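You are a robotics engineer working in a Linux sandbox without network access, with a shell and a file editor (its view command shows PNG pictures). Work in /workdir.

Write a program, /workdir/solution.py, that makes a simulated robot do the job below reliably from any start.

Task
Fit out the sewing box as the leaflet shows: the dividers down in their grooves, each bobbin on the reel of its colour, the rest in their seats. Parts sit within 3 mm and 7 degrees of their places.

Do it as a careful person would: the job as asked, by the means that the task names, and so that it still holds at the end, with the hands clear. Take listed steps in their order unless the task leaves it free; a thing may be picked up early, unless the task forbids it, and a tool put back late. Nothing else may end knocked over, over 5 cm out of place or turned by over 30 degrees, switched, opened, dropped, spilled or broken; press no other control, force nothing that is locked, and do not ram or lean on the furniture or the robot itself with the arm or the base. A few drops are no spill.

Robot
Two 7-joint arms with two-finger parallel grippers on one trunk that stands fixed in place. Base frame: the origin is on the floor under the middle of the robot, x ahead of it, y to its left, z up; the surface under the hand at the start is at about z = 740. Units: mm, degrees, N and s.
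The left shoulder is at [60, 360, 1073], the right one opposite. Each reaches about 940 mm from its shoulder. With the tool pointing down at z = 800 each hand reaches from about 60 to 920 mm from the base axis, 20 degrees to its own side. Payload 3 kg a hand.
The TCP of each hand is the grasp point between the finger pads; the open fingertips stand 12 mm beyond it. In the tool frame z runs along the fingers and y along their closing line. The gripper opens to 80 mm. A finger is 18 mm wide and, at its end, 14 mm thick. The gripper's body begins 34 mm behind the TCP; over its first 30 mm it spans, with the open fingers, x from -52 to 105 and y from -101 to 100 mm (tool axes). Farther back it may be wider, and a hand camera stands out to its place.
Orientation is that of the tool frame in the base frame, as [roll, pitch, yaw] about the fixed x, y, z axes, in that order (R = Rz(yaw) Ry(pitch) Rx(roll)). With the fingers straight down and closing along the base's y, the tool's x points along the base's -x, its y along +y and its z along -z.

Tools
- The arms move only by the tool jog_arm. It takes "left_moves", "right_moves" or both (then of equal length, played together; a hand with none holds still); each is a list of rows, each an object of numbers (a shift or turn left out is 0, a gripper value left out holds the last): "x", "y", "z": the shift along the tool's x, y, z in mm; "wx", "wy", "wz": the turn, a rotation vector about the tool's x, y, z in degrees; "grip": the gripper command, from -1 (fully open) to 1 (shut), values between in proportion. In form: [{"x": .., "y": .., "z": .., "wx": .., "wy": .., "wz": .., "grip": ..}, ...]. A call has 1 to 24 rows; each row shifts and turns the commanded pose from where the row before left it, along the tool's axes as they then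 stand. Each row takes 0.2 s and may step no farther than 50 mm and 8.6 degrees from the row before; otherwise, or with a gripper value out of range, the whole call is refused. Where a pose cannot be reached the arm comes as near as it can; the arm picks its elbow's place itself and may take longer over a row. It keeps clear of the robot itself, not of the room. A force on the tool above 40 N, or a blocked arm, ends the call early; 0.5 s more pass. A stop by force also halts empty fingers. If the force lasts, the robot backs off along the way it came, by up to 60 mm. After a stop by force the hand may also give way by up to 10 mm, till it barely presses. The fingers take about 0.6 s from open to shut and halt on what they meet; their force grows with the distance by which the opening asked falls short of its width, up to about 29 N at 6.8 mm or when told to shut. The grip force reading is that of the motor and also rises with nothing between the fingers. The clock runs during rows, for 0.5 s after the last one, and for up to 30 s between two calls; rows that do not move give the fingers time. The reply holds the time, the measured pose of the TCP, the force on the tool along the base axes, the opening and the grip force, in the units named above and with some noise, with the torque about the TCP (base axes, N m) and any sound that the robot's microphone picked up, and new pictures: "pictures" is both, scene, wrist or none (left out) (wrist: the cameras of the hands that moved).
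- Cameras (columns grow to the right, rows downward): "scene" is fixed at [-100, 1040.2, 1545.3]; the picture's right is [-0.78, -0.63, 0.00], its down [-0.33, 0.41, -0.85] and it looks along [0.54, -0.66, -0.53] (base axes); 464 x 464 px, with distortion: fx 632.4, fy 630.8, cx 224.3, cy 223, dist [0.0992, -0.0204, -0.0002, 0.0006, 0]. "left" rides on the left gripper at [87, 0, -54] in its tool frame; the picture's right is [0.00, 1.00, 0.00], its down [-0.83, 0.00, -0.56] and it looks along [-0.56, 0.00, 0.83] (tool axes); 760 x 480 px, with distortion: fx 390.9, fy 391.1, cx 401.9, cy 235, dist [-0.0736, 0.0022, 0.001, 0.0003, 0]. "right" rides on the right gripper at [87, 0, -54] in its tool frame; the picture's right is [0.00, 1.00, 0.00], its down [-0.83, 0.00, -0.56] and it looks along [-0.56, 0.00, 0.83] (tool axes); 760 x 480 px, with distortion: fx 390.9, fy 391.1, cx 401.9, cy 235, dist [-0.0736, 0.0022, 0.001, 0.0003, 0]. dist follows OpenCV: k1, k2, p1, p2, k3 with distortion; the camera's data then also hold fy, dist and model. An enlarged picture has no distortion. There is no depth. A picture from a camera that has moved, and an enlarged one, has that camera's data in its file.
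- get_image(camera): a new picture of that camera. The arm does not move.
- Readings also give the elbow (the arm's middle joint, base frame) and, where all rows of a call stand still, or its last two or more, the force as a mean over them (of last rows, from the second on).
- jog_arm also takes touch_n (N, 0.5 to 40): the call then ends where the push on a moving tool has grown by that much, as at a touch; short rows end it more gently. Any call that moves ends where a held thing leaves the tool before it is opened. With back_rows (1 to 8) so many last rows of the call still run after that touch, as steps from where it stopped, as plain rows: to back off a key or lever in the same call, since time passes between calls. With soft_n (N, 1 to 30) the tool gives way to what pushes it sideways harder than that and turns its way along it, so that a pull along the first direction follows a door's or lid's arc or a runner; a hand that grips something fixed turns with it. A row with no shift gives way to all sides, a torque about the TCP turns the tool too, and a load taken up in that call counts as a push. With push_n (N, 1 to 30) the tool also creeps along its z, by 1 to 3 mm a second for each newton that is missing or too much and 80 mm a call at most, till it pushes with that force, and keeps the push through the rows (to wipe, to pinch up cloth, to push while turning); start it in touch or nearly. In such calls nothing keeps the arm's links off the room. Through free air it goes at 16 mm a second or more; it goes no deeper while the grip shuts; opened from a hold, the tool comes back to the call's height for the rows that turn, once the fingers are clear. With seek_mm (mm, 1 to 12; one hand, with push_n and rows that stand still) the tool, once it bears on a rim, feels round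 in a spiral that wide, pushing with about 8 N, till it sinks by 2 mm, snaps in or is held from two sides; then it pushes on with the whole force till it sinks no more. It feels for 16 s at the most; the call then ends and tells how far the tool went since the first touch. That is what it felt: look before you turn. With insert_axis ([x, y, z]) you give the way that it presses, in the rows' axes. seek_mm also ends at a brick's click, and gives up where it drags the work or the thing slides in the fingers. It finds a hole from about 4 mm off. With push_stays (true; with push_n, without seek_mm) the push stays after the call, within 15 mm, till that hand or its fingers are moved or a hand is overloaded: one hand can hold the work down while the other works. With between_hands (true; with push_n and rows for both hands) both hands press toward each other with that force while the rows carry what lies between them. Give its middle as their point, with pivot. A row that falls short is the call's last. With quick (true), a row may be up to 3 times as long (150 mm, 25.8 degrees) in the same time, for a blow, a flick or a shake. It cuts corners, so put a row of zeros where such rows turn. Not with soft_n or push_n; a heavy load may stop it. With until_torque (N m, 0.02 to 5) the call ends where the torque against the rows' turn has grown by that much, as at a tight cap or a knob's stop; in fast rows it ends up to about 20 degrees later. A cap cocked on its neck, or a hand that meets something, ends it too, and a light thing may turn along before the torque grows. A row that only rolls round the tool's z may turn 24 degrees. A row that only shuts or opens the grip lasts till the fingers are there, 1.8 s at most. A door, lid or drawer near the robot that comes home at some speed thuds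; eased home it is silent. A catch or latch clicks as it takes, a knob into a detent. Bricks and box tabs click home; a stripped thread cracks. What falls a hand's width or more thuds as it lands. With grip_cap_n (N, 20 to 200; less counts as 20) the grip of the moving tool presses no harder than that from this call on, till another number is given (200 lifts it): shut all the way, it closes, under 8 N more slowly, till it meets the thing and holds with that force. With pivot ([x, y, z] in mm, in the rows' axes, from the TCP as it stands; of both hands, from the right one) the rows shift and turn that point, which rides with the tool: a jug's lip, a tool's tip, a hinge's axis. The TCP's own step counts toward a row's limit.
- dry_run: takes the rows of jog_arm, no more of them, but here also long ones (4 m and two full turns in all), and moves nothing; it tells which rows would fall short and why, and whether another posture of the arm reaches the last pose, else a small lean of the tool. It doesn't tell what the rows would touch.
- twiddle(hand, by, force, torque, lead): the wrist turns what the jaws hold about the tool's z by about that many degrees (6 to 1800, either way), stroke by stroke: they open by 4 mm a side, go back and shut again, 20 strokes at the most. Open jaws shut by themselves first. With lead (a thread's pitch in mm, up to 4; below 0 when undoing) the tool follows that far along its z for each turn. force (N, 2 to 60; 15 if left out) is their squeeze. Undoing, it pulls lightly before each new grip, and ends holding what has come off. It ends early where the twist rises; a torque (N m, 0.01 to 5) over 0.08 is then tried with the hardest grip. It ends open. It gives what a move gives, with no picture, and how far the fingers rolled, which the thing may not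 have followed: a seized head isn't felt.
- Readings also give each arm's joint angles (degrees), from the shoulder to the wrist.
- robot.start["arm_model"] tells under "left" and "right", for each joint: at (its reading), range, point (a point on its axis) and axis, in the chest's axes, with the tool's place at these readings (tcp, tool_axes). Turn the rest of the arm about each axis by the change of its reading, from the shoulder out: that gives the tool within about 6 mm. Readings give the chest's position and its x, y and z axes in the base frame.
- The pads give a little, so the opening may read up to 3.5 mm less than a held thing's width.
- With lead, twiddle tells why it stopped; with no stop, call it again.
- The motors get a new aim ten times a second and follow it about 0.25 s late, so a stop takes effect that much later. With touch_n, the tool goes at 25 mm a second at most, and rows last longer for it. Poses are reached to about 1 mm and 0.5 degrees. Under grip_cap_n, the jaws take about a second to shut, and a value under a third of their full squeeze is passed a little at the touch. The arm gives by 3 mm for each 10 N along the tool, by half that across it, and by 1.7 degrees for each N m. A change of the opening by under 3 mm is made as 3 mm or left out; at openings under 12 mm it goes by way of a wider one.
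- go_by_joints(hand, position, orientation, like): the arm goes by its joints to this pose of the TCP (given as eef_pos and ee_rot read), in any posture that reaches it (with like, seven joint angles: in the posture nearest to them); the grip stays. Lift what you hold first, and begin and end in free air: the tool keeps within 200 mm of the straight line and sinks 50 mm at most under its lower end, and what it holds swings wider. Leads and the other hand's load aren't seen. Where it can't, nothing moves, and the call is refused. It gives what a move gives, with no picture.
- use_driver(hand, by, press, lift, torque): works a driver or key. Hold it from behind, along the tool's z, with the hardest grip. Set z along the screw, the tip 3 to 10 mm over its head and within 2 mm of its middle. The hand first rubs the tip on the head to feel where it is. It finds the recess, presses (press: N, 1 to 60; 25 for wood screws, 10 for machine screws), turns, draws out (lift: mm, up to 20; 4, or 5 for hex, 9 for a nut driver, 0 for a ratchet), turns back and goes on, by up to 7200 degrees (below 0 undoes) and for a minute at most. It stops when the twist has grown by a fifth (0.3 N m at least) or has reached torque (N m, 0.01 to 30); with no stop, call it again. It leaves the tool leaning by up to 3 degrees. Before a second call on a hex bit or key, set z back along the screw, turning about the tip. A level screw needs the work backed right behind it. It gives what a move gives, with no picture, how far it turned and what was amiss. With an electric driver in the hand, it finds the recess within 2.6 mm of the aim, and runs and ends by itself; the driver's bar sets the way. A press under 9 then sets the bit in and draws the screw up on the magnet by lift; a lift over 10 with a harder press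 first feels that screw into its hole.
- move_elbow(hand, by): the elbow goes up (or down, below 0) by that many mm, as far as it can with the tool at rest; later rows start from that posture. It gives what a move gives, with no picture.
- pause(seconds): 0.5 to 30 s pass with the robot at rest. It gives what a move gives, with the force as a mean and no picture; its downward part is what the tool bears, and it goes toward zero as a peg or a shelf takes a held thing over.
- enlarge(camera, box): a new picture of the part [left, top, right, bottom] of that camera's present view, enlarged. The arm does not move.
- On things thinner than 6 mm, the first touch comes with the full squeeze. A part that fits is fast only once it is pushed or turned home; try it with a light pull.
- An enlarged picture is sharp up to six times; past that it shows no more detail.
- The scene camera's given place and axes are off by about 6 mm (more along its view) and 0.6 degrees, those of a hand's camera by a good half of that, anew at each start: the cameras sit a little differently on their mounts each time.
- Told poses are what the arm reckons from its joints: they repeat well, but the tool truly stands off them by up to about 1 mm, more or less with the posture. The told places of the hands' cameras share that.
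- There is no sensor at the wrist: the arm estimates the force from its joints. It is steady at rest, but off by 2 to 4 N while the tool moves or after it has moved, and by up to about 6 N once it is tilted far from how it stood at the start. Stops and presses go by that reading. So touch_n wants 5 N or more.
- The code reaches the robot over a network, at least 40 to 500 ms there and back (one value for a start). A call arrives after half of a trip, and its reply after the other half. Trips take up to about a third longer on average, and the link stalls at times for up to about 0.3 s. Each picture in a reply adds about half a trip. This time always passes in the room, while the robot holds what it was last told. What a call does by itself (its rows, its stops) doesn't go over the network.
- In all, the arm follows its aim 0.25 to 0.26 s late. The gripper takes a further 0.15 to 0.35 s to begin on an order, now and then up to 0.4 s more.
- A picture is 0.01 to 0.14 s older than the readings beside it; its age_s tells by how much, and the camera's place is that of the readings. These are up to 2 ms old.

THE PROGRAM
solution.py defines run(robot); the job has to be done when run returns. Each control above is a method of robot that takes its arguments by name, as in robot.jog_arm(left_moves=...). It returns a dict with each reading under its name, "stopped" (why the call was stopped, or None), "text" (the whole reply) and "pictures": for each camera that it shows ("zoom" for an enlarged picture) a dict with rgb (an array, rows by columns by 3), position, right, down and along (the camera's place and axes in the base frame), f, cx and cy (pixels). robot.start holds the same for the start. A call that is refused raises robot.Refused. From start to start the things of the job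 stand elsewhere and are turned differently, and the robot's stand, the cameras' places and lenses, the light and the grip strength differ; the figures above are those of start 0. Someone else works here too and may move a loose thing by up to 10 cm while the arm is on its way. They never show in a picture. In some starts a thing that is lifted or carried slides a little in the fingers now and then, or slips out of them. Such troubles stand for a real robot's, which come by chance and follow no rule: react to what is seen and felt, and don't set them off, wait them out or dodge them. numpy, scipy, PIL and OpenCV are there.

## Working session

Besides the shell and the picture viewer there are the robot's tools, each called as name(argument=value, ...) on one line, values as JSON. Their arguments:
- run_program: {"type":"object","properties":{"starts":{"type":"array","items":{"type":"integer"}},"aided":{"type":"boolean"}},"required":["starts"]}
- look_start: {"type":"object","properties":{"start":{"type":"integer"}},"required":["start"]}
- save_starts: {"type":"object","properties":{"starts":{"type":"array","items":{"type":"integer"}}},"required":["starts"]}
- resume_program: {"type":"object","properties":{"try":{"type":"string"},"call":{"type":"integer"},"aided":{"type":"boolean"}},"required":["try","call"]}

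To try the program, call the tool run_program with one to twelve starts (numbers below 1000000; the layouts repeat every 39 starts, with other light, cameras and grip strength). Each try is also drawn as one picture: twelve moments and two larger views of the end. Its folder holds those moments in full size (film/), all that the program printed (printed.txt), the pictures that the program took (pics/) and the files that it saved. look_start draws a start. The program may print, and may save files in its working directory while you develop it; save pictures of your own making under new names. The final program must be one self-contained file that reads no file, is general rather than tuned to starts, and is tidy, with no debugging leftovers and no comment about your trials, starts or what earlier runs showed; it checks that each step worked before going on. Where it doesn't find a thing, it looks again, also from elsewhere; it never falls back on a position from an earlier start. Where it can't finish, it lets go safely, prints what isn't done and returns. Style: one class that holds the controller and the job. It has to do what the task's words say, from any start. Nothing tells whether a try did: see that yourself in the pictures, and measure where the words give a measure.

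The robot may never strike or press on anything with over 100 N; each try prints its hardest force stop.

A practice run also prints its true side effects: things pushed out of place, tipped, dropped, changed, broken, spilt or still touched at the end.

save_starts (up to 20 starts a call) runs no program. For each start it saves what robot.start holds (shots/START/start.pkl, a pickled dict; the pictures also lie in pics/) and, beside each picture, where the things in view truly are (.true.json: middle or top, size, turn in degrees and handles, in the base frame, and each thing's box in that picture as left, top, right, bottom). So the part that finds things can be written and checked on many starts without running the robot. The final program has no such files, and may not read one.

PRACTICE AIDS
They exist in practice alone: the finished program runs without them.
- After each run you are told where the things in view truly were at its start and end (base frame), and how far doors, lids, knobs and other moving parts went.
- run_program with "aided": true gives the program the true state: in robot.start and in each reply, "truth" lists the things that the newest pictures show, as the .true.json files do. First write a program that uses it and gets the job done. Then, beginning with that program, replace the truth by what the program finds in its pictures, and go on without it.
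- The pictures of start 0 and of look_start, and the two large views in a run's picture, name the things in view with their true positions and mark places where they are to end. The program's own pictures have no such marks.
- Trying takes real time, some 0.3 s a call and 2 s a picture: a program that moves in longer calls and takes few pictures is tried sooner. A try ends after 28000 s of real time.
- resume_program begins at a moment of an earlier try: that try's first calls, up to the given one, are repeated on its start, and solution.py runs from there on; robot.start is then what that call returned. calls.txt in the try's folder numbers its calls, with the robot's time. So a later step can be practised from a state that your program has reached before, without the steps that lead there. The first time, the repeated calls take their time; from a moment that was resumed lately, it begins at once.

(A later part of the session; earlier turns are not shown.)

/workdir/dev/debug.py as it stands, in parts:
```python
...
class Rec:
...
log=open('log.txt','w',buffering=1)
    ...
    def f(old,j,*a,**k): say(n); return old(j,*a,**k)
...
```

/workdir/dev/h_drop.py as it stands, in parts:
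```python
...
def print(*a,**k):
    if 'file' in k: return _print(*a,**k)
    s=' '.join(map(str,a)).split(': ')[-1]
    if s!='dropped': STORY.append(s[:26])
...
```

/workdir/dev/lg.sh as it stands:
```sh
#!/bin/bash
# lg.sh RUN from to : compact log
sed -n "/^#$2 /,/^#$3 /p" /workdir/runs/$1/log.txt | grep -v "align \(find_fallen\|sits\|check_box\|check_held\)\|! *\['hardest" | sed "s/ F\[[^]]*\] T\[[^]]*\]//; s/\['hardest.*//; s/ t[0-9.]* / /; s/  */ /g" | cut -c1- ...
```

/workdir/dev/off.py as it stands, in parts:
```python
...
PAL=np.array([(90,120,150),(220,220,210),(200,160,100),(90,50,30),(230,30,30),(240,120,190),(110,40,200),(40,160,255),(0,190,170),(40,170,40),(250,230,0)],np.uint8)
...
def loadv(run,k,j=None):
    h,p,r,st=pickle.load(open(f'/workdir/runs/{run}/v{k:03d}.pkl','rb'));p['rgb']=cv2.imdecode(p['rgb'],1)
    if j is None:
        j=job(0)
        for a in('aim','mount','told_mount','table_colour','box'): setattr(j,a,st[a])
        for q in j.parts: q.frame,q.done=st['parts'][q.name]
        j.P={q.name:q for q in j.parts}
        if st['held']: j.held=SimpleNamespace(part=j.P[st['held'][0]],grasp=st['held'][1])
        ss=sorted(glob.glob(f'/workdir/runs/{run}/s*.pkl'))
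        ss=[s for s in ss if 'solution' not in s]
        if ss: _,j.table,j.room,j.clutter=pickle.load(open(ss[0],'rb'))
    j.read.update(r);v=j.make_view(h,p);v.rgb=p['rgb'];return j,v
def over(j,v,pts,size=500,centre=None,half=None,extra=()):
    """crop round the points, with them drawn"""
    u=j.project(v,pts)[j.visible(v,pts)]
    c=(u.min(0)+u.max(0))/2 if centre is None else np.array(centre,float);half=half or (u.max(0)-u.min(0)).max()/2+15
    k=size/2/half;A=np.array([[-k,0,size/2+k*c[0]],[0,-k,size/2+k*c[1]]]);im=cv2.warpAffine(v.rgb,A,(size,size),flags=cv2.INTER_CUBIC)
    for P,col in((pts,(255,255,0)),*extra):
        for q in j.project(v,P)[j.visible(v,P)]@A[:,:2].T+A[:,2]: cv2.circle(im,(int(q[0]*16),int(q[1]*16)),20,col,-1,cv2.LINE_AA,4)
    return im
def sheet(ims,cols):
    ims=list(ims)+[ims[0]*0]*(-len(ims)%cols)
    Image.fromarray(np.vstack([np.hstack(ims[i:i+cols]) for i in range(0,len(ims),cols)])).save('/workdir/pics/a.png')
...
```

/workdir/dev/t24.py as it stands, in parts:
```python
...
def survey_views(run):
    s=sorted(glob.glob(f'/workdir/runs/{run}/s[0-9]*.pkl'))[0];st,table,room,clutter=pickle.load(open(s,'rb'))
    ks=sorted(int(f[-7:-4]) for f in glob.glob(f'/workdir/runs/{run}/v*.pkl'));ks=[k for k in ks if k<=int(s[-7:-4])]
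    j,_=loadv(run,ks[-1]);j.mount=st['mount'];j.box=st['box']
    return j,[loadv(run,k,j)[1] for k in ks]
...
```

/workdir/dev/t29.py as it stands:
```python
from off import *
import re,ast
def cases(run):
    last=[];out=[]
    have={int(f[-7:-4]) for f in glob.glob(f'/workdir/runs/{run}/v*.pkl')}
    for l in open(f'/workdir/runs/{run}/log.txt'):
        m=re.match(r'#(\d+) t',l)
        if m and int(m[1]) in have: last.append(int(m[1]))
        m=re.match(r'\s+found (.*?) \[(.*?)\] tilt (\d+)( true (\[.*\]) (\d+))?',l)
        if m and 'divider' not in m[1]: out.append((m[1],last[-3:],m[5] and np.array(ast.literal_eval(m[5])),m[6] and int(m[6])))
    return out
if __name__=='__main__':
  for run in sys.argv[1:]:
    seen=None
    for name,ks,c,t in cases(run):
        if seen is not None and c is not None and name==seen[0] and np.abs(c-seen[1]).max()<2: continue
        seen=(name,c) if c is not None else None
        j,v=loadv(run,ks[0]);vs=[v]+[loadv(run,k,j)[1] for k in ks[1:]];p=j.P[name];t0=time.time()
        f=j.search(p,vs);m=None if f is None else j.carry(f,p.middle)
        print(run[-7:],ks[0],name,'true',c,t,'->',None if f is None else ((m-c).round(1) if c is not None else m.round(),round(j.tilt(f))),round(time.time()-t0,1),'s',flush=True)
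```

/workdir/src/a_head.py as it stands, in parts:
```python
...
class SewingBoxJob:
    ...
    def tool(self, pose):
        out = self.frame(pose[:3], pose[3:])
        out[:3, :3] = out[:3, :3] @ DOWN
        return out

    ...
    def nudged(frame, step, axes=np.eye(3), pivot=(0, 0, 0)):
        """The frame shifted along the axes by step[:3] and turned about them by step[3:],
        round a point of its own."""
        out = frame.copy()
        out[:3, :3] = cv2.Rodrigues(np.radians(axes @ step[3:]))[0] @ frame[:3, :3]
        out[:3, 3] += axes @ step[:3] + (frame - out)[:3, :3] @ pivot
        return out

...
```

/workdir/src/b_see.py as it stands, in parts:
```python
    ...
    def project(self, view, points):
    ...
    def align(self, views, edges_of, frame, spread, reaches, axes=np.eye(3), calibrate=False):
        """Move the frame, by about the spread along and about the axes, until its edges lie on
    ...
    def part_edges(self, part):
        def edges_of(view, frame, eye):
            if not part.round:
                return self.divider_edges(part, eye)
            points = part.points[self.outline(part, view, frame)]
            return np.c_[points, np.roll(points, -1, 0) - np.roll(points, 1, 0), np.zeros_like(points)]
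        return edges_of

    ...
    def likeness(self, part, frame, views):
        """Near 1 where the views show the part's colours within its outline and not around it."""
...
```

run_program(starts=[21], aided=true)

```text
start 21: the program ran to its end; ended at 7023 s after 1881 calls; force stops 3, the hardest at 40 N; side effects: none; picture: runs/031_start21/film.png
truly, at the start (base frame, mm): sewing box middle [616.0, 159.0, 774.0], turned 91.0 degrees; long divider middle [632.0, 445.0, 759.0], turned 10.0 degrees; short divider middle [639.0, 410.0, 759.0], turned 10.0 degrees; short divider middle [645.0, 374.0, 759.0], turned 10.0 degrees; red cotton reel middle [680.0, -44.0, 760.0], turned -170.0 degrees; red bobbin middle [580.0, -141.0, 746.0], turned 170.0 degrees; yellow cotton reel middle [772.0, -175.0, 760.0], turned 101.0 degrees; yellow bobbin middle [760.0, -122.0, 746.0], turned 34.0 degrees; green cotton reel middle [800.0, -256.0, 760.0], turned -14.0 degrees; green bobbin middle [733.0, -11.0, 746.0], turned 123.0 degrees; blue cotton reel middle [648.0, -94.0, 760.0], turned 98.0 degrees; blue bobbin middle [507.0, -44.0, 746.0], turned 20.0 degrees; purple cotton reel middle [673.0, -189.0, 760.0], turned -104.0 degrees; purple bobbin middle [445.0, -94.0, 746.0], turned -126.0 degrees; needle tube middle [454.0, -276.0, 772.0], turned 62.0 degrees; round tape measure middle [631.0, -288.0, 750.0], turned -124.0 degrees
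truly, at the end (base frame, mm): sewing box middle [598.0, 145.0, 774.0], turned 87.0 degrees; long divider middle [598.0, 145.0, 765.0], turned -93.0 degrees; short divider middle [600.0, 190.0, 765.0], turned 177.0 degrees; short divider middle [596.0, 100.0, 765.0], turned 177.0 degrees; red cotton reel middle [553.0, 38.0, 772.0], turned 157.0 degrees; red bobbin middle [552.0, 38.0, 798.0], turned 92.0 degrees; yellow cotton reel middle [489.0, -89.0, 760.0], turned -79.0 degrees; yellow bobbin middle [773.0, -160.0, 746.0], turned 0.0 degrees; green cotton reel middle [557.0, 127.0, 772.0], turned 165.0 degrees; green bobbin middle [633.0, 67.0, 758.0], turned 138.0 degrees; blue cotton reel middle [562.0, 215.0, 772.0], turned 133.0 degrees; blue bobbin middle [534.0, 78.0, 758.0], turned 174.0 degrees; purple cotton reel middle [564.0, 256.0, 772.0], turned 169.0 degrees; purple bobbin middle [564.0, 256.0, 798.0], turned -157.0 degrees; needle tube middle [460.0, 161.0, 772.0], turned 39.0 degrees; round tape measure middle [561.0, -61.0, 750.0], turned -159.0 degrees
/0
#139 yellow reel FAIL 99 @-256,-156,12/90 set_down by joints left [-29.9, -29.3,  @-198,18,13/89 set_down by joints right [-3.9, -35.7,  @-198,16,12/90 set_down @-199,16,13/90 set_down it fell short set_down it fell short set_down it fell short set_down i
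#238 green reel ok 52 by joints right [-4.0, -35.8,  @-97,-39,28/78 set_down @-199,22,20/0 SLID green reel [-1.   0.   0.
#290 blue reel ok 49 @2,15,31/0 !row 1 (left hand): the for SLID blue reel [-69.3   5.9  7 hold unsure blue reel set_down it is not where it was @2,15,31/0 SLID blue reel [ 0.4 -0.1 -1. 
#339 purple reel ok 90 @-26,15,59/90 the fingers did not get ho @-38,21,49/65 !row 1 (left hand): the for set_down @-38,20,49/71 set_down @-39,150,20/0
#429 red bobbin ok 30 @-194,35,5/0
#459 green bobbin FAIL 245 by joints right [-3.8, -35.6,  @-61,-14,19/21 drag @-79,-34,17/0 the fingers met something  @-78,-34,17/0 the fingers met something  @-78,-34,16/0 the fingers met something  @-78,-34,17/0 the fingers met something  by joints left 
#704 blue bobbin FAIL 176 @-72,63,17/0 drag the fingers met something  @-72,63,17/0 drag the fingers met something  @-72,63,17/0 drag the fingers met something  @-72,63,16/0 drag the fingers met something  @-72,63,17/0 drag the fingers met something  @-72,
#880 purple bobbin ok 39 it is not where it was @-289,269,5/0 @-18,114,5/0
#919 thimble FAIL 387 set_down ! ['heard: thud'] @-131,95,18/90 the fingers did not get ho @-57,41,31/179 !row 1 (right hand): the fo set_down by joints left [-29.8, -29.3,  @-360,29,8/100 no hand can get at it @-134,96,19/90 the fingers did not get ho
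#1306 needle tube FAIL 213 by joints left [-30.3, -29.3,  by joints right [-4.0, -35.7,  @-129,57,36/51 the fingers met something  @-129,57,36/52 set_down @-199,19,32/0 insert stopped at 15.8 set_down insert stopped at 16.2 set_down insert stopped at 16.1 s
#1519 pincushion FAIL 155 @-82,-26,44/0 hold unsure pincushion set_down hold unsure pincushion set_down by joints left [-30.0, -29.3,  it fell short hold unsure pincushion set_down hold unsure pincushion set_down it fell short hold unsure pincushion set_do
#1674 tape measure FAIL 203 @-186,-44,9/5 insert stopped at 11.3 set_down insert stopped at 11.5 set_down insert stopped at 11.8 set_down insert stopped at 11.5 set_down insert stopped at 11.7 set_down insert stopped at 11.5 set_down insert stopped at 11.8 s
missing ['yellow reel', 'yellow bobbin', 'green bobbin', 'blue bobbin', 'thimble', 'needle tube', 'pincushion', 'tape measure']
```

```bash
cd /workdir; head -3 runs/031_start21/printed.txt | cut -c1-300; dev/lg.sh 031_start21 139 238 | grep -v "align " | awk 'NR>8' | head -80
```

```text
#18 long divider ok 35 SLID long divider [-0.9 -0.3   SLID long divider [0.2 0.4 7.4 insert stopped at 19.7
#53 first short divider ok 34 SLID first short divider [0.5  insert stopped at 19.3
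#109 red reel ok 30 @-136,8,57/0
#144 r n1 p[771.3, -175.4, 778.3] r[-179.9, -0.2, -170.0] w26.4 
#145 r n2 p[770.8, -174.6, 823.1] r[-179.9, -0.2, -170.0] w26.4 
#146 r n2 p[770.9, -174.5, 860.2] r[-179.9, -0.2, -170.0] w26.4 
#147 r n5 p[677.7, -47.7, 860.5] r[179.7, -0.1, -138.2] w26.4 
 DROP yellow reel 0.77
#148 r n3 p[621.0, 29.3, 860.1] r[-180.0, -0.1, -118.9] w38.4 
#149 r n1 p[620.7, 29.3, 860.5] r[179.9, -0.1, -119.0] w44.4 
#150 r n4 p[620.6, 29.1, 930.7] r[179.9, 0.0, -119.0] w44.4 
#151 r n21 p[400.3, -419.9, 1050.2] r[-179.9, 0.1, -179.9] w44.4 
#152 l n17 p[558.9, 181.3, 971.8] r[179.8, -9.4, 160.6] w80.1 
#153 l n14 p[568.1, -11.7, 991.4] r[-179.9, -9.5, -140.8] w80.1 
#154 l n15 p[563.5, 64.0, 991.9] r[179.8, -9.3, 149.4] w80.1 
#155 l n15 p[633.6, 95.3, 992.0] r[179.9, -9.3, 79.4] w80.1 
#156 l n20 p[400.3, 520.3, 1050.3] r[180.0, 0.0, 179.8] w80.1 
#157 r n21 p[761.2, -75.1, 913.5] r[179.8, -8.9, 130.3] w80.1 
#158 r n15 p[752.7, -103.1, 913.8] r[-180.0, -8.8, -159.7] w80.1 
#159 r n15 p[776.4, -121.1, 912.8] r[-179.8, -8.7, -89.9] w80.1 
 found yellow reel [776. -94. 753.] tilt 90 true [776.0, -95.0, 754.0] 90
 take yellow reel right [786.18 -98.83 754.98 170. 10. 0. ] 47.2
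#160 r n16 p[786.0, -98.7, 801.1] r[179.7, -10.0, -10.0] w47.1 
#161 r n14 {'touch_n': 8} p[786.1, -99.0, 754.8] r[179.7, -10.0, -10.0] w47.1 
#162 r n1 p[786.1, -99.1, 754.9] r[179.7, -10.0, -10.0] w26.1 
#163 r n3 p[786.1, -98.7, 800.1] r[-179.8, -9.9, -10.1] w26.1 
 set_down
#164 r n13 p[610.3, -42.8, 783.2] r[179.9, 19.8, -14.8] w26.1 
#165 r n23 {'touch_n': 7} p[611.1, -43.6, 755.5] r[179.9, 19.9, -14.8] w26.1 row 23 (right hand): touch 
#166 r n1 p[610.6, -42.7, 755.5] r[179.9, 19.8, -14.8] w33.3 
#167 r n3 p[610.6, -43.6, 815.8] r[179.9, 19.8, -14.8] w33.3 
#168 l n2 p[400.3, 520.3, 1050.2] r[180.0, 0.0, 179.8] w80.1 
#169 l n1 p[400.3, 520.3, 1050.2] r[180.0, 0.0, 179.8] w80.1 
 by joints left [-29.9, -29.3, 4.5, 150.8, 2.7, 58.6, -27.4]
#170 l n0 {'hand': 'left', 'position': (400, 520, 1050), 'orientation': (180, 0, 180), 'like': [12.4, 15.6, 4.9, 99.5, -1.5, 64.9,
#171 r n24 p[407.8, -403.8, 1039.7] r[-179.9, 0.8, -173.1] w33.3 
#172 r n5 p[399.6, -419.9, 1049.2] r[179.8, -0.3, 179.9] w33.3 
#173 l n17 p[556.5, 181.0, 971.2] r[179.8, -9.2, 160.2] w80.1 
#174 l n17 p[400.1, 520.2, 1050.3] r[-179.9, 0.0, -180.0] w80.1 
#175 r n19 p[551.6, 1.1, 994.3] r[179.8, -9.2, 140.4] w80.1 
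#176 r n15 p[545.2, -72.0, 994.7] r[179.8, -8.8, -149.4] w80.1 
#177 r n15 p[611.5, -102.9, 994.6] r[-179.8, -8.8, -79.3] w80.1 
#178 r n23 p[580.5, -23.2, 912.6] r[-179.9, -8.9, 140.8] w80.1 
#179 r n15 p[577.2, -51.9, 912.6] r[179.8, -8.9, -149.4] w80.1 
#180 r n15 p[603.7, -65.4, 913.2] r[179.8, -9.0, -79.3] w80.1 
 found yellow reel [600. -40. 753.] tilt 90 true [600.0, -40.0, 754.0] 90
 take yellow reel right [610.31 -42.1 756.51 160. -20. 0. ] 43.6
#181 r n17 p[610.0, -42.2, 801.3] r[-180.0, 19.8, -20.1] w44.1 
#182 r n14 {'touch_n': 8} p[610.2, -42.4, 756.8] r[-180.0, 19.8, -20.1] w44.1 
#183 r n1 p[610.2, -42.5, 756.7] r[-180.0, 19.8, -20.1] w26.1 
#184 r n2 p[610.3, -42.1, 801.3] r[-180.0, 19.8, -20.1] w26.1 
 set_down
#185 r n2 p[610.9, -43.4, 782.6] r[179.7, 20.0, -15.2] w26.1 
#186 r n23 {'touch_n': 7} p[610.6, -43.1, 756.4] r[179.6, 20.0, -15.2] w26.1 row 20 (right hand): touch 
#187 r n1 p[610.6, -43.1, 756.4] r[179.6, 20.0, -15.2] w33.0 
#188 r n3 p[610.5, -43.9, 816.9] r[179.7, 19.9, -15.2] w33.0 
#189 r n24 p[409.7, -406.4, 1038.5] r[179.6, 1.1, -172.9] w33.0 
#190 r n5 p[399.5, -419.2, 1049.8] r[-179.8, -0.2, -179.6] w33.0 
#191 r n1 p[399.5, -419.2, 1049.8] r[-179.8, -0.2, -179.6] w33.0 
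 by joints right [-3.9, -35.7, -5.8, 155.6, -3.9, 59.9, -6.5]
#192 r n0 {'hand': 'right', 'position': (400, -420, 1050), 'orientation': (180, 0, 180), 'like': [4.0, -24.0, 4.7, 143.5, 2.2, 60.
#193 l n17 p[555.4, 181.3, 972.3] r[-180.0, -9.5, 160.0] w80.1 
#194 l n17 p[400.1, 519.9, 1050.5] r[179.9, 0.1, 179.9] w80.1 
#195 r n19 p[549.8, 1.1, 994.0] r[179.9, -8.7, 141.0] w80.1 
#196 r n15 p[543.5, -71.4, 994.5] r[179.7, -9.1, -149.1] w80.1 
#197 r n15 p[610.3, -103.0, 994.0] r[179.9, -8.7, -79.2] w80.1 
#198 r n23 p[581.8, -22.7, 912.7] r[-179.7, -8.9, 140.6] w80.1 
#199 r n15 p[578.8, -52.3, 913.2] r[179.9, -8.8, -149.6] w80.1 
#200 r n15 p[605.3, -65.5, 912.6] r[180.0, -8.9, -79.3] w80.1 
 found yellow reel [602. -40. 752.] tilt 90 true [602.0, -40.0, 753.0] 90
 take yellow reel right [612.74 -42.9 754.71 160. -10. 0. ] 42.0
#201 r n16 p[612.4, -42.6, 799.7] r[-179.9, 10.1, -19.9] w42.0 
#202 r n14 {'touch_n': 8} p[612.8, -42.9, 754.9] r[-179.9, 10.1, -19.9] w42.0 
#203 r n1 p[612.9, -42.9, 754.8] r[-179.9, 10.1, -19.9] w26.1 
#204 r n2 p[612.6, -42.6, 798.9] r[-179.9, 10.1, -20.0] w26.1 
 set_down
#205 r n9 p[610.6, -43.6, 781.8] r[-180.0, 20.2, -15.0] w25.8 
#206 r n22 {'touch_n': 7} p[610.7, -43.3, 756.5] r[-180.0, 20.2, -15.0] w25.8 row 21 (right hand): touch 
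#207 r n1 p[610.7, -43.3, 756.4] r[-180.0, 20.2, -15.0] w33.0 
#208 r n3 p[610.7, -43.3, 816.6] r[-180.0, 20.1, -15.0] w33.0 
#209 r n24 p[407.2, -402.1, 1041.0] r[-179.7, 1.2, -173.0] w33.0 
#210 r n5 p[400.5, -420.0, 1049.6] r[179.8, -0.4, -179.9] w33.0 
#211 l n17 p[555.8, 181.0, 972.3] r[-180.0, -9.2, 160.0] w80.1 
```

View /workdir/runs/031_start21/film.png

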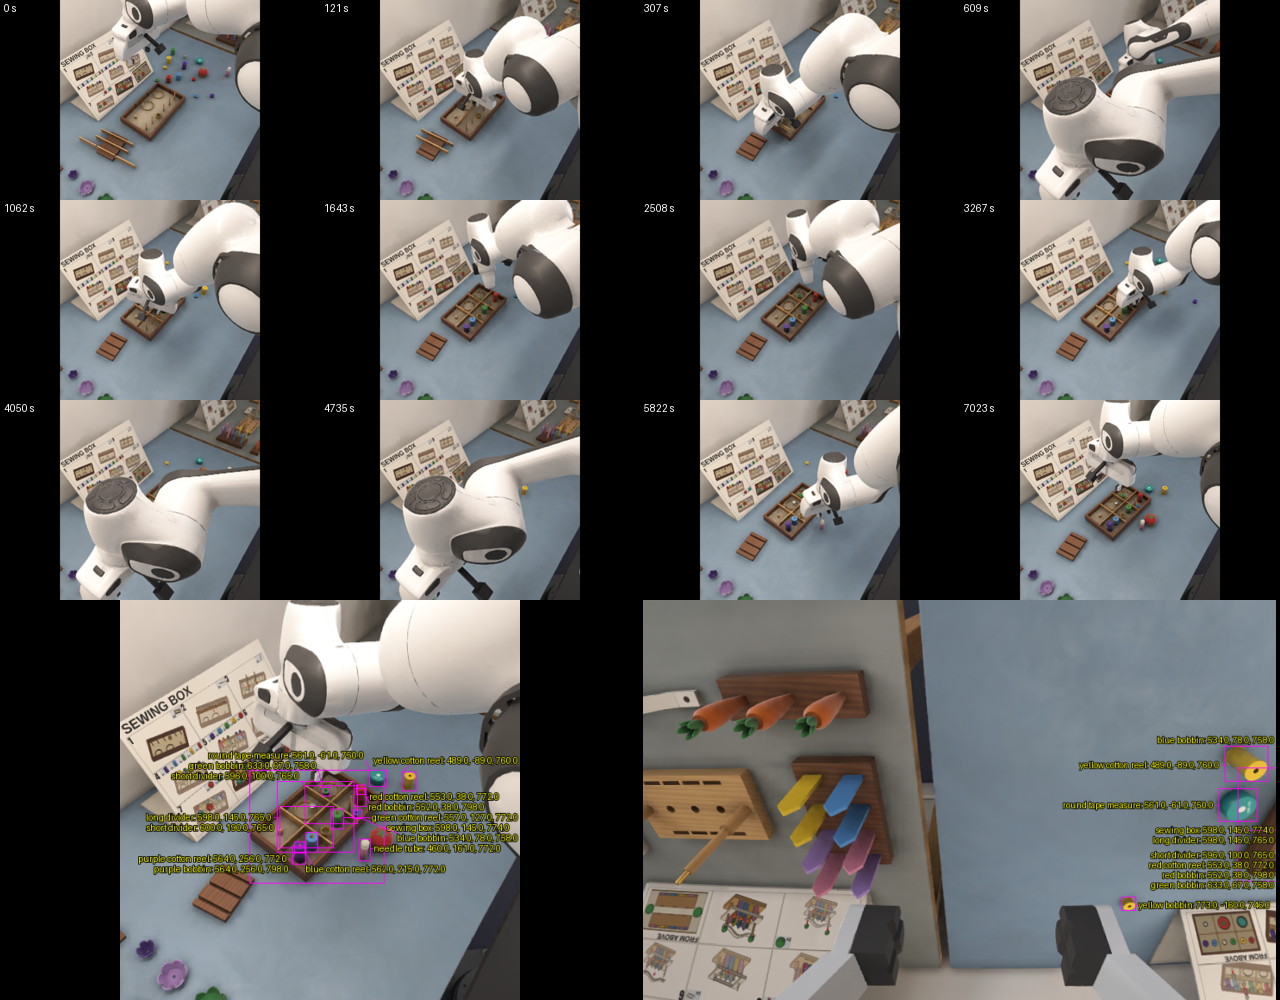

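```bash
cd /workdir; dev/lg.sh 031_start21 219 238 | grep -v "align " | head -24; echo ....; dev/lg.sh 031_start21 300 339 | grep -v "align " | grep -v "w80\|w79" | head -50
```

```text
#219 r n17 p[612.1, -44.8, 800.9] r[-179.7, 20.0, -19.9] w41.1 
#220 r n14 {'touch_n': 8} p[611.9, -44.0, 756.1] r[-179.7, 19.9, -19.9] w41.1 
#221 r n1 p[611.8, -43.6, 756.4] r[180.0, 20.1, -19.9] w26.1 
#222 r n3 p[612.2, -44.2, 801.4] r[180.0, 20.1, -19.9] w26.1 
 set_down
#223 r n24 p[601.7, -41.5, 855.7] r[179.7, -46.0, 31.5] w26.1 
#224 r n4 p[601.4, -41.2, 926.4] r[179.7, -46.0, 31.5] w26.1 
 set_down
#225 r n13 p[591.1, -50.9, 910.1] r[179.6, -50.1, 23.8] w26.1 
 set_down
#226 r n12 p[591.2, -50.8, 909.8] r[179.6, -50.1, 23.8] w26.1 
 set_down
#227 r n12 p[591.1, -50.6, 909.7] r[179.6, -50.1, 23.3] w26.1 
 set_down
#228 r n12 p[590.1, -51.0, 908.7] r[179.7, -50.1, 22.8] w26.1 
 set_down
#229 r n12 p[590.1, -50.8, 908.5] r[179.6, -50.1, 22.8] w26.1 
 set_down
#230 r n12 p[590.3, -51.2, 908.6] r[179.6, -50.1, 22.2] w26.1 
 set_down
#231 r n12 p[590.2, -51.1, 907.5] r[179.6, -50.1, 22.3] w26.1 
 set_down
#232 r n12 p[589.2, -51.6, 907.7] r[179.6, -50.1, 21.8] w26.1 
 set_down
....
#300 r n4 p[584.9, 172.8, 930.5] r[179.8, -0.2, -113.2] w44.1 
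#301 r n24 p[399.1, -420.6, 1049.2] r[179.8, 0.0, 179.7] w44.1 
#302 r n1 p[399.1, -420.5, 1049.2] r[179.8, 0.0, 179.7] w44.1 
 found blue reel [599. 161. 771.] tilt 0 true [599.0, 161.0, 772.0] 180
#310 l n9 p[599.1, 161.8, 848.2] r[179.9, -0.3, 80.9] w40.8 
 take blue reel left [598.7 161.54 788.44 -99.09 -0. 0. ] 41.0
#311 l n2 p[598.5, 161.8, 833.5] r[179.9, -0.3, 80.9] w40.8 
#312 l n14 {'touch_n': 8} p[598.7, 161.4, 788.9] r[179.9, -0.3, 80.9] w40.8 
#313 l n1 p[599.5, 162.6, 790.3] r[-179.6, 0.0, 81.2] w26.4 row 1 (left hand): the force on the tool passed its limit at 40 N (the
 ! row 1 (left hand): the force on the tool passed its limit at 
#314 l n2 p[598.7, 161.7, 832.9] r[179.8, 0.0, 80.6] w29.4 
#315 l n10 p[572.5, 228.0, 861.0] r[179.8, 0.0, 106.1] w29.4 
 true [-69.28 5.91 70.19] 180
 SLID blue reel [-69.3 5.9 70.2] 180
 fit False [-0.27 -0.06 0.19 0.11 0.01 0. ]
 hold unsure blue reel
 set_down
#316 l n11 p[459.5, 201.0, 803.6] r[-179.9, 0.2, 105.2] w29.4 
#317 l n22 {'touch_n': 7} p[459.9, 201.3, 770.9] r[-179.9, 0.2, 105.2] w29.4 
#318 l n1 p[459.9, 201.3, 771.0] r[-179.9, 0.2, 105.2] w33.6 
#319 l n3 p[459.4, 202.0, 830.6] r[-179.9, 0.3, 105.2] w33.6 
#320 l n13 p[459.9, 200.1, 836.7] r[180.0, 0.3, 159.8] w40.5 
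#321 l n1 p[459.9, 200.0, 836.7] r[180.0, 0.3, 159.8] w46.5 
#322 l n4 p[460.2, 199.9, 906.8] r[180.0, 0.3, 159.8] w46.5 
 found blue reel [598. 162. 771.] tilt 0 true [598.0, 162.0, 772.0] 180
#330 l n19 p[599.0, 161.3, 847.6] r[-180.0, 0.0, -176.5] w40.5 
 take blue reel left [598.22 161.76 788.21 3.43 -0. 0. ] 41.0
#331 l n2 p[598.6, 161.9, 832.9] r[-180.0, 0.0, -176.5] w40.5 
#332 l n14 {'touch_n': 8} p[598.7, 161.8, 789.1] r[-180.0, 0.0, -176.5] w40.5 
#333 l n1 p[598.6, 161.8, 789.1] r[-180.0, 0.0, -176.5] w26.1 
#334 l n2 p[597.5, 161.3, 833.9] r[-179.9, 0.0, -176.5] w26.1 
#335 l n16 p[572.3, 226.3, 859.9] r[179.9, 0.0, 105.7] w26.1 
 true [ 0.37 -0.13 -0.99] 179
 SLID blue reel [ 0.4 -0.1 -1. ] 179
 fit True [ 0.61 0.11 -0.6 0.01 -0. -0. ]
#336 l n2 p[572.6, 226.0, 848.2] r[179.9, 0.0, 105.7] w26.1 
#337 l n22 {'touch_n': 7} p[573.4, 225.6, 789.2] r[179.9, 0.0, 105.7] w26.1 row 21 (left hand): touch 
 insert 0.0 from [ 0.37 0.04 59.01 -0.08 0.04 84.8 ] to [-0.04 -0.75 0.01 -0.08 0.04 84.8 ]
#338 l n1 p[573.4, 225.6, 789.2] r[179.9, 0.0, 105.7] w33.0 
#339 l n3 p[572.6, 225.4, 849.6] r[179.9, 0.0, 105.8] w33.0 
```

```bash
cd /workdir && dev/lg.sh 031_start21 480 530 | grep -v "align " | grep -v "w80\|w79" | head -42; echo ....; dev/lg.sh 031_start21 722 745 | grep -v "align " | grep -v "w80\|w79" | head -14; echo ...; dev/lg.sh 031_start21 919 1306 | grep  "found\|take\|DROP\|insert\|set_down\|drag\|sits" | head -24
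```

```text
 found green bobbin [624. 99. 760.] tilt 21 true [624.0, 99.0, 761.0] 18
 drag
#481 l n19 p[624.1, 94.6, 811.5] r[180.0, 0.0, 179.9] w0.0 
#482 l n23 {'touch_n': 7} p[624.4, 93.9, 781.4] r[180.0, 0.0, 179.9] w0.0 row 22 (left hand): touch 
#483 l n1 p[624.3, 94.3, 781.2] r[-179.9, 0.1, 179.9] w0.0 
#484 l n12 {'touch_n': 15} p[656.6, 63.3, 779.4] r[180.0, -0.1, 179.9] w0.0 
#485 l n3 p[656.7, 64.2, 829.4] r[180.0, 0.0, 179.9] w0.0 
 found green bobbin [644. 81. 757.] tilt 0 true [644.0, 81.0, 758.0] 0
 take green bobbin left [ 644.47 102.55 765.66 -180.66 -0. 0. ] 78.0
 found green bobbin [644. 82. 757.] tilt 0 true [644.0, 81.0, 758.0] 0
 take green bobbin left [ 643.69 102.64 767.27 -178.01 10. 0. ] 78.0
 found green bobbin [644. 81. 757.] tilt 0 true [644.0, 81.0, 758.0] 0
#521 r n24 p[633.2, 80.6, 840.8] r[-179.8, -9.4, -6.3] w77.7 
#522 r n5 p[644.5, 102.7, 827.0] r[-180.0, -9.7, 1.7] w77.7 
 take green bobbin right [643.38 102.4 766.67 181.75 10. 0. ] 78.0
#523 r n2 p[643.5, 102.3, 811.6] r[-180.0, -9.7, 1.7] w77.7 
#524 r n14 {'touch_n': 8} p[643.0, 102.5, 770.7] r[179.5, -9.7, 1.6] w77.7 row 14 (right hand): touch 
#525 r n4 {'touch_n': 12} p[642.8, 102.5, 770.2] r[179.7, -10.0, 1.7] w77.7 
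#526 r n1 p[642.6, 102.5, 770.8] r[179.4, -9.9, 1.8] w77.7 
#527 r n4 p[643.2, 101.1, 836.1] r[-179.9, -10.0, 1.6] w77.7 
#528 r n24 p[411.8, -397.7, 1040.6] r[-180.0, -0.1, -172.1] w77.7 
#529 r n5 p[401.3, -420.2, 1049.3] r[179.9, 0.2, -179.9] w77.7 
....
 found blue bobbin [546. 88. 757.] tilt 0 true [546.0, 88.0, 758.0] 180
 drag
#723 l n18 p[543.2, 90.7, 804.5] r[-180.0, -0.1, 165.0] w0.0 
#724 l n23 {'touch_n': 7} p[543.8, 90.9, 790.3] r[-180.0, -0.1, 164.9] w0.0 row 12 (left hand): touch 
#725 l n1 p[543.7, 90.9, 790.4] r[-180.0, -0.1, 164.9] w12.0 
#726 l n4 p[543.0, 91.2, 859.6] r[-179.9, 0.1, 165.0] w12.0 
 found blue bobbin [546. 88. 757.] tilt 0 true [546.0, 88.0, 758.0] 180
 drag
#734 l n18 p[543.5, 90.6, 804.8] r[-180.0, 0.0, 164.9] w0.0 
#735 l n23 {'touch_n': 7} p[543.9, 90.2, 790.2] r[-180.0, 0.0, 164.9] w0.0 row 13 (left hand): touch 
#736 l n1 p[543.8, 90.2, 790.3] r[-180.0, 0.0, 164.8] w12.0 
#737 l n4 p[542.7, 91.0, 860.3] r[-180.0, 0.0, 164.9] w12.0 
 found blue bobbin [546. 88. 757.] tilt 0 true [546.0, 88.0, 758.0] 180
 drag
...
 sits purple bobbin True 1 leave | 0.57 0.38 0.43
 take thimble right [ 717.55 -270.77 759. 10. -0. 0. ] 33.0
 set_down
 take thimble left [580.83 -79.4 759. -40. -0. 0. ] 33.0
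 DROP thimble 0.99
 found thimble [514. 29. 758.] tilt 90
 take thimble left [ 509.04 29.27 765.82 -180. 10. 0. ] 31
 found thimble [568. 103. 772.] tilt 180
 take thimble right [568.33 102.55 774.43 90. 0. 0. ] 31
 set_down
 found thimble [ 577. -202. 748.] tilt 101
 found thimble [511. 25. 759.] tilt 90
 take thimble right [507.97 23.91 767.31 190. 10. 0. ] 31
 found thimble [642. 62. 752.] tilt 0
 drag
 found thimble [547. 167. 752.] tilt 0
 drag
 found thimble [664. 189. 746.] tilt 13
 drag
 found thimble [ 575. -201. 746.] tilt 90
 found thimble [587. 31. 752.] tilt 0
 found thimble [779. 136. 798.] tilt 80
 take thimble left [779.16 135.79 806.17 -10. 0. 0. ] 17.0
 found thimble [800. 120. 798.] tilt 90
```

```bash
cd /workdir && dev/lg.sh 031_start21 935 1010 | grep -B3 "found\|DROP" | grep -v align | cut -c1-70 | head -40
```

```text
#936 l n2 p[580.3, -79.4, 804.5] r[179.8, 0.0, 140.0] w19.2 
#937 l n2 p[580.7, -79.2, 842.1] r[179.8, 0.0, 140.1] w19.2 
#938 l n7 p[628.0, 147.0, 842.3] r[179.8, 0.0, 140.0] w19.2 
 DROP thimble 0.99
--
 found thimble [514. 29. 758.] tilt 90
--
 found thimble [568. 103. 772.] tilt 180
```

```bash
cd /workdir && cat > dev/fv.py <<'E'
"""fv.py RUN from to : found lines with the views before them"""
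import sys,re,glob
run,a,b=sys.argv[1],int(sys.argv[2]),int(sys.argv[3]);have={int(f[-7:-4]) for f in glob.glob(f'/workdir/runs/{run}/v*.pkl') if len(f.split('/')[-1])==8}|{int(f[-8:-4]) for f in glob.glob(f'/workdir/runs/{run}/v????.pkl')}
last=[];n=0
for l in open(f'/workdir/runs/{run}/log.txt'):
    m=re.match(r'#(\d+) t',l)
    if m:
        n=int(m[1])
        if n in have: last.append(n)
    elif re.match(r'\s+(found|DROP|take|set_down|drag|insert|hold|=====)',l):
        if a<=n<=b: print(n,last if 'found' in l else '',re.sub(' +',' ',l.strip())[:110])
        last=[]
E
python3 dev/fv.py 031_start21 935 1060; python3 dev/fv.py 031_start21 1306 1360;  python3 dev/fv.py 031_start21 1519 1570; python3 dev/fv.py 031_start21 1674 1710
```

```text
938  DROP thimble 0.99
967 [942, 943, 944, 945, 946, 947, 948, 949, 950, 951, 952, 953, 954, 955, 956, 957, 958, 960, 961, 962, 963, 965, 966, 967] found thimble [514. 29. 758.] tilt 90
967  take thimble left [ 509.04 29.27 765.82 -180. 10. 0. ] 31
990 [974, 975, 976, 977, 979, 980, 981, 982, 983, 984, 985, 986, 987, 988, 989, 990] found thimble [568. 103. 772.] tilt 180
990  take thimble right [568.33 102.55 774.43 90. 0. 0. ] 31
995  set_down
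1032 [999, 1005, 1006, 1007, 1008, 1010, 1011, 1012, 1013, 1014, 1015, 1016, 1018, 1019, 1020, 1021, 1023, 1024, 1025, 1026, 1027, 1028, 1030, 1031, 1032] found thimble [ 577. -202. 748.] tilt 101
1053 [1034, 1036, 1037, 1038, 1040, 1041, 1042, 1044, 1045, 1046, 1047, 1048, 1049, 1051, 1052, 1053] found thimble [511. 25. 759.] tilt 90
1053  take thimble right [507.97 23.91 767.31 190. 10. 0. ] 31
1311  take needle tube right [ 453.18 -276.44 793. 10. -0. 0. ] 32.0
1317  DROP needle tube 0.77
1330 [1324, 1325, 1326, 1327, 1328, 1329, 1330] found needle tube [543. 31. 776.] tilt 52 true [542.0, 31.0, 777.0] 52
1330  take needle tube right [549.19 16.19 797.2 110. 0. 0. ] 31.4
1344 [1338, 1339, 1340, 1341, 1342, 1343, 1344] found needle tube [542. 32. 777.] tilt 52 true [542.0, 32.0, 777.0] 52
1344  take needle tube left [550.34 12.57 796.36 -70. 30. 0. ] 31.2
1349  set_down
1521  take pincushion right [ 561.96 -204.57 774. 20. -0. 0. ] 68.0
1527  DROP pincushion 1.0
1539 [1533, 1534, 1535, 1536, 1537, 1538, 1539] found pincushion [627. 77. 784.] tilt 0
1541  take pincushion right [626.61 76.89 796.72 38.47 -0. 0. ] 68.0
1546  hold unsure pincushion
1546  set_down
1553  take pincushion left [460.36 95.84 774. -30. -0. 0. ] 68.0
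1558  hold unsure pincushion
1558  set_down
1566  take pincushion left [459.94 99.15 774. -40. -0. 0. ] 68.0
1676  take tape measure right [ 630.89 -288.33 762. 10. -0. 0. ] 58.0
1682  DROP tape measure 0.87
1694 [1687, 1688, 1689, 1690, 1692, 1693, 1694] found tape measure [632. -44. 749.] tilt 6 true [633.0, -43.0, 750.0] 0
1695  take tape measure right [633.32 -43.41 761.27 71.13 -0. 0. ] 58.0
1702  insert 11.3 from [ 0.44 -0.43 11.24 0.42 -0.22 -119.77] to [ 0.65 -0.82 11.34 0.42 -0.22 -119.67]
1702  insert stopped at 11.3
1702  set_down
1707  take tape measure right [559.84 -60.83 762. 30. -0. 0. ] 58.0
```

```bash
cd /workdir/dev && cat > t32.py <<'E'
from t29 import *
ims=[]
for ks,c,h in(((943,944,945),(628,125,760),110),((988,989,990),(568,103,765),45),((1030,1031,1032),(577,-202,749),40)):
  row=[];row2=[]
  for k in ks:
    j,v=loadv('031_start21',k);u=j.project(v,np.array([c],float))[0]
    row.append(over(j,v,np.array([c],float)+[0,0,160],250,u,h));v.rgb=PAL[v.labels];row2.append(over(j,v,np.array([c],float)+[0,0,160],250,u,h))
  ims+=row+row2
for k in (1545,1546,1557,1558):
  try:
    j,v=loadv('031_start21',k);ims.append(cv2.resize(v.rgb[::-1,::-1][:,140:620],(250,250)))
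  except Exception: pass
sheet(ims,6)
E
python3 t32.py; cd ..; dev/lg.sh 031_start21 1541 1560 | grep -v "^#" ; grep -A8 "^#1546 " runs/031_start21/log.txt | grep align
```

```text
 align pinpoint [0.8 0.13 0. 0. 0. 0. ] 0.47
 take pincushion right [626.61 76.89 796.72 38.47 -0. 0. ] 68.0
 fit False [-0.41 -0.36 -0.15 0.07 0.01 0. ]
 hold unsure pincushion
 set_down
 align pinpoint [-1.3 1.12 0. 0. 0. 0. ] 0.68
 align pinpoint [-2.09 0.72 0. 0. 0. 0. ] 0.73
 take pincushion left [460.36 95.84 774. -30. -0. 0. ] 68.0
 fit False [ 0.79 0.5 0.49 -0.02 -0.04 -0. ]
 hold unsure pincushion
 set_down
      align check_held [-0.41 -0.36 -0.15  0.07  0.01 -0.  ] 0.28
      align check_box [-0.15  0.06  0.    0.    0.    0.18] 0.38
```

View /workdir/pics/a.png

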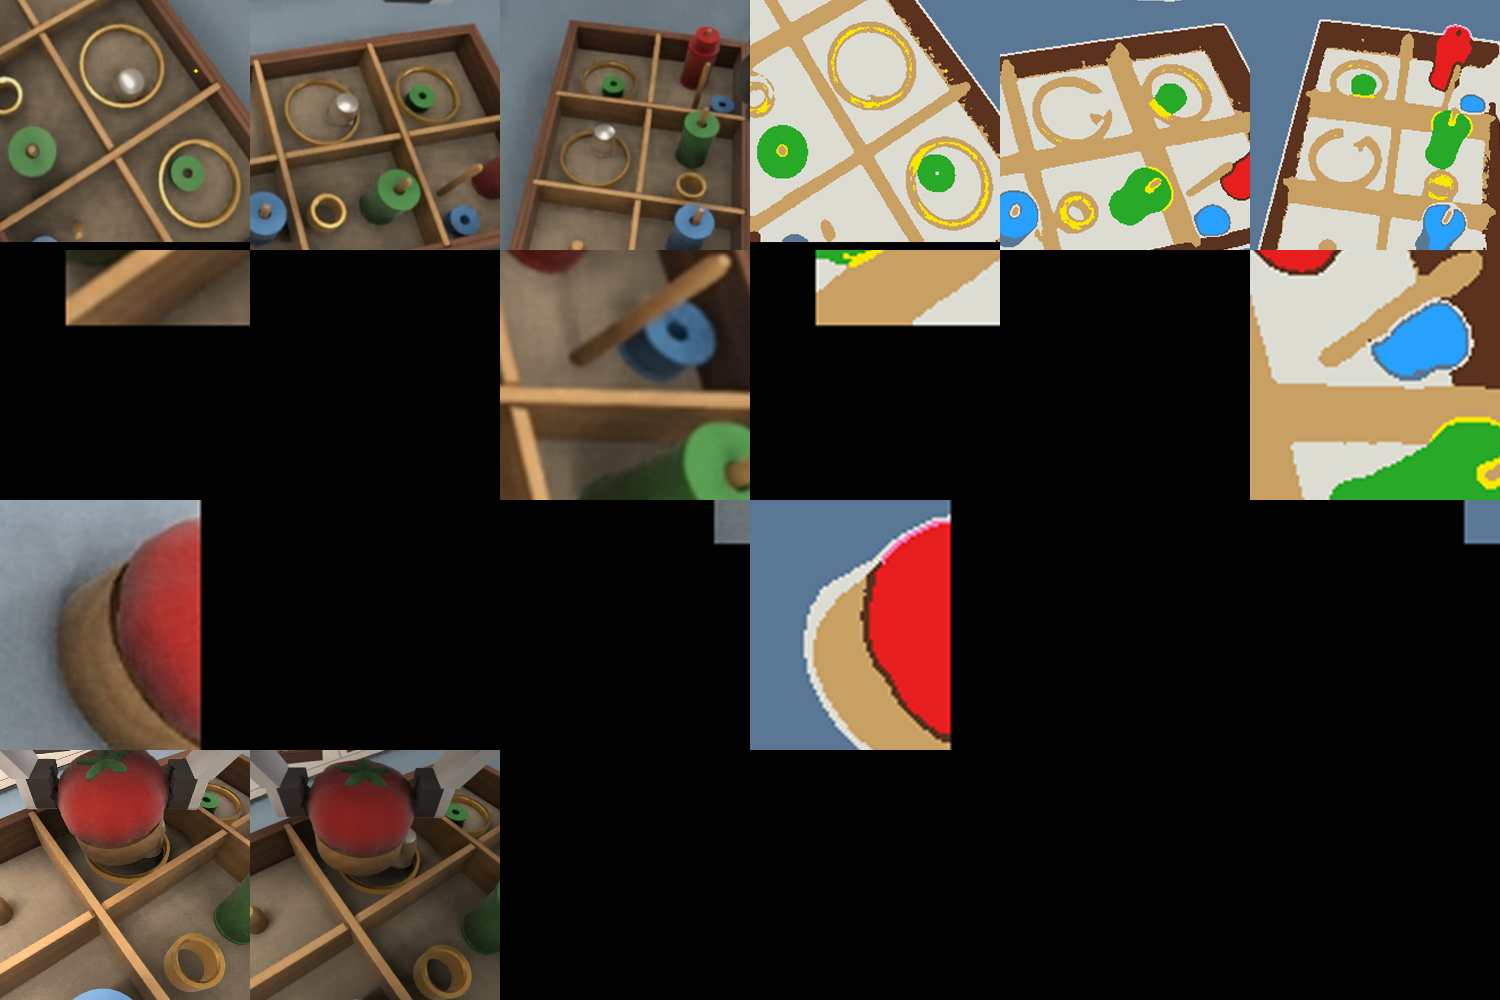

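```bash
cd /workdir && python3 dev/fv.py 031_start21 1349 1420 | cut -c1-150| head; sed -n '/^#1360 /,/^#1385 /p' runs/031_start21/log.txt | grep "align\|insert\|true\|fit\|^#.*touch" | cut -c1-170 | head -20; cd dev; sed -i "s/v{k:03d}.pkl','rb'));p\['rgb'\]/v{k:03d}.pkl','rb'));p['rgb']/" off.py; cat > t34.py <<'E'
from off import *
import re,collections
C=collections.defaultdict(list)
for run in sys.argv[1:]:
    run=run.split('/')[-1];n=0;j=None
    for l in open(f'/workdir/runs/{run}/log.txt'):
        m=re.match(r'#(\d+) t',l)
        if m: n=int(m[1])
        if 'align check_held' in l:
            j,v=loadv(run,n);p=j.held.part
            if not p.round: continue
            b=v.tool@j.held.grasp;out=[]
            for step in((0,0,0,0,0,0),(0,0,0,0,12,0),(4,0,0,0,0,0),(0,0,4,0,0,0)):
                s=j.nudged(b,np.array(step,float),v.tool[:3,:3],np.linalg.inv(j.held.grasp)[:3,3])
                f,met=j.align([v],j.part_edges(p),s,(1,.5,.5,.3,.5,0),(6,4,2),v.tool[:3,:3]);out+=[met,j.likeness(p,f,[v]),np.linalg.norm(f-s)]
            C[p.name.split()[-1]].append(out)
for k,a in C.items():
    a=np.array(a);print(k,len(a));print('  min',a.min(0));print('  med',np.median(a,0));print('  max',a.max(0))
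E
python3 t34.py ../runs/028* ../runs/027* ../runs/026*;python3 t34.py 031_start21 | grep -A3 pincushion
```

```text
1349  set_down
1361 [1353, 1354, 1356, 1357, 1358, 1359, 1360, 1361] found needle tube [577. -39. 772.] tilt 0 true [578.0, -39.0, 772.0] 0
1362  take needle tube right [576.87 -39.21 793. 30. -0. 0. ] 32.0
1369  insert 15.8 from [ 1.03 0.02 19.49 -0.04 -0.36 -25.23] to [ 0.34 -0.04 15.79 0.25 0.05 -25.23]
1369  insert stopped at 15.8
1369  set_down
1376  take needle tube left [459.62 180.06 793. -50. -0. 0. ] 32.0
1383  insert 16.2 from [ -0.68 0.26 18.85 0.19 0.06 -80.21] to [ -0.58 0.26 16.15 0.19 0.06 -80.21]
1383  insert stopped at 16.2
1383  set_down
      align refine [-0.01 -0.1   0.    0.    0.    0.  ] 0.84
    found needle tube [577. -39. 772.] tilt 0 true [578.0, -39.0, 772.0] 0
      align pinpoint [-0.39 -0.41  0.    0.    0.    0.  ] 0.95
#1364 t5710.7 r n14 {'touch_n': 8} p[576.9, -39.2, 793.0] r[-180.0, 0.0, -150.0] F[-0.5, 1.5, -2.9] T[-0.01, -0.18, -0.12] w32.4  
      true [-0.82 -0.07  0.2 ] 0
      align check_held [-0.68  0.1   0.11 -0.05 -0.13 -0.  ] 0.94
      fit True [-0.68  0.1   0.11 -0.05 -0.13  0.  ]
      align check_box [ 0.17 -0.01  0.    0.    0.    0.18] 0.52
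#1369 t5720.4 r n14 {'touch_n': 7} p[565.3, 181.9, 820.9] r[179.8, -0.1, -87.1] F[-1.1, 1.7, -0.2] T[0.01, -0.28, 0.03] w16.8 row 7 (right hand): touch 
      insert 15.8 from [  1.03   0.02  19.49  -0.04  -0.36 -25.23] to [  0.34  -0.04  15.79   0.25   0.05 -25.23]
    insert stopped at 15.8
#1371 t5728.3 r n22 {'touch_n': 7} p[460.1, 178.7, 793.2] r[-179.8, -0.1, -90.0] F[-0.4, 2.0, 1.2] T[0.01, -0.27, 0.08] w16.8 row 20 (right hand): touch 
      align pinpoint [-0.38  0.81  0.    0.    0.    0.  ] 0.92
#1378 t5747.9 l n14 {'touch_n': 8} p[458.8, 179.9, 793.6] r[-179.8, -0.1, 130.1] F[0.2, -0.8, -0.2] T[0.04, 0.04, 0.11] w31.8  
      true [-0.84  0.24  0.2 ] 1
      align check_held [-0.32  0.43 -0.16 -0.25 -0.03 -0.  ] 0.82
      fit True [-0.32  0.43 -0.16 -0.25 -0.03 -0.  ]
      align check_box [-0.04 -0.35  0.    0.    0.   -0.22] 0.65
#1383 t5756.2 l n14 {'touch_n': 7} p[564.2, 181.5, 821.5] r[-179.7, -0.3, 137.8] F[0.0, -2.2, -0.2] T[-0.01, -0.05, 0.18] w17.1 row 6 (left hand): touch 
      insert 16.2 from [ -0.68   0.26  18.85   0.19   0.06 -80.21] to [ -0.58   0.26  16.15   0.19   0.06 -80.21]
reel 46
  min [0.74 0.62 0.09 0.18 0.51 0.11 0.19 0.52 0.24 0.08 0.26 0.12]
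  med [0.91 0.92 0.33 0.31 0.61 0.52 0.54 0.86 1.84 0.36 0.63 0.57]
  max [1.   0.95 2.72 0.44 0.81 1.77 0.92 0.94 3.83 0.52 0.83 2.58]
bobbin 44
  min [0.64 0.54 0.09 0.17 0.39 0.07 0.09 0.37 0.16 0.06 0.37 0.06]
  med [0.97 0.9  0.28 0.34 0.76 0.36 0.24 0.61 0.49 0.27 0.57 0.53]
  max [1.   0.96 0.8  0.69 0.91 2.81 0.67 0.94 2.67 0.44 0.7  1.53]
thimble 9
  min [ 0.83  0.47  0.14  0.23  0.01  0.28  0.25  0.    0.35  0.15 -0.05  0.32]
  med [0.95 0.5  0.62 0.42 0.37 0.75 0.33 0.03 0.93 0.33 0.   0.99]
  max [0.98 0.66 1.09 0.55 0.5  1.56 0.98 0.49 2.14 0.42 0.09 1.33]
tube 9
  min [0.74 0.73 0.27 0.26 0.57 0.28 0.17 0.45 0.33 0.39 0.4  0.25]
  med [0.93 0.9  0.48 0.48 0.71 0.57 0.34 0.6  0.83 0.5  0.52 0.55]
  max [0.94 0.93 0.94 0.57 0.76 1.87 0.45 0.87 2.06 0.59 0.57 1.29]
pincushion 9
  min [0.52 0.54 0.14 0.19 0.44 0.09 0.14 0.34 0.27 0.24 0.26 0.06]
  med [0.59 0.67 0.52 0.31 0.63 0.69 0.28 0.52 0.9  0.35 0.39 0.73]
  max [0.67 0.72 0.9  0.6  0.7  1.14 0.53 0.65 2.08 0.55 0.43 1.14]
measure 10
  min [0.28 0.49 0.19 0.25 0.49 0.2  0.12 0.42 0.39 0.17 0.4  0.1 ]
  med [0.87 0.78 0.32 0.33 0.56 0.54 0.25 0.63 0.79 0.25 0.51 0.37]
  max [1.   0.87 0.68 0.42 0.62 0.85 0.49 0.78 1.35 0.96 0.81 1.6 ]
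pincushion 13
  min [0.24 0.42 0.33 0.2  0.35 0.26 0.09 0.34 0.23 0.16 0.2  0.19]
  med [0.45 0.55 0.64 0.29 0.56 1.07 0.31 0.42 0.85 0.28 0.36 0.38]
  max [0.61 0.68 1.51 0.47 0.66 1.51 0.49 0.6  2.21 0.4  0.57 1.48]
```

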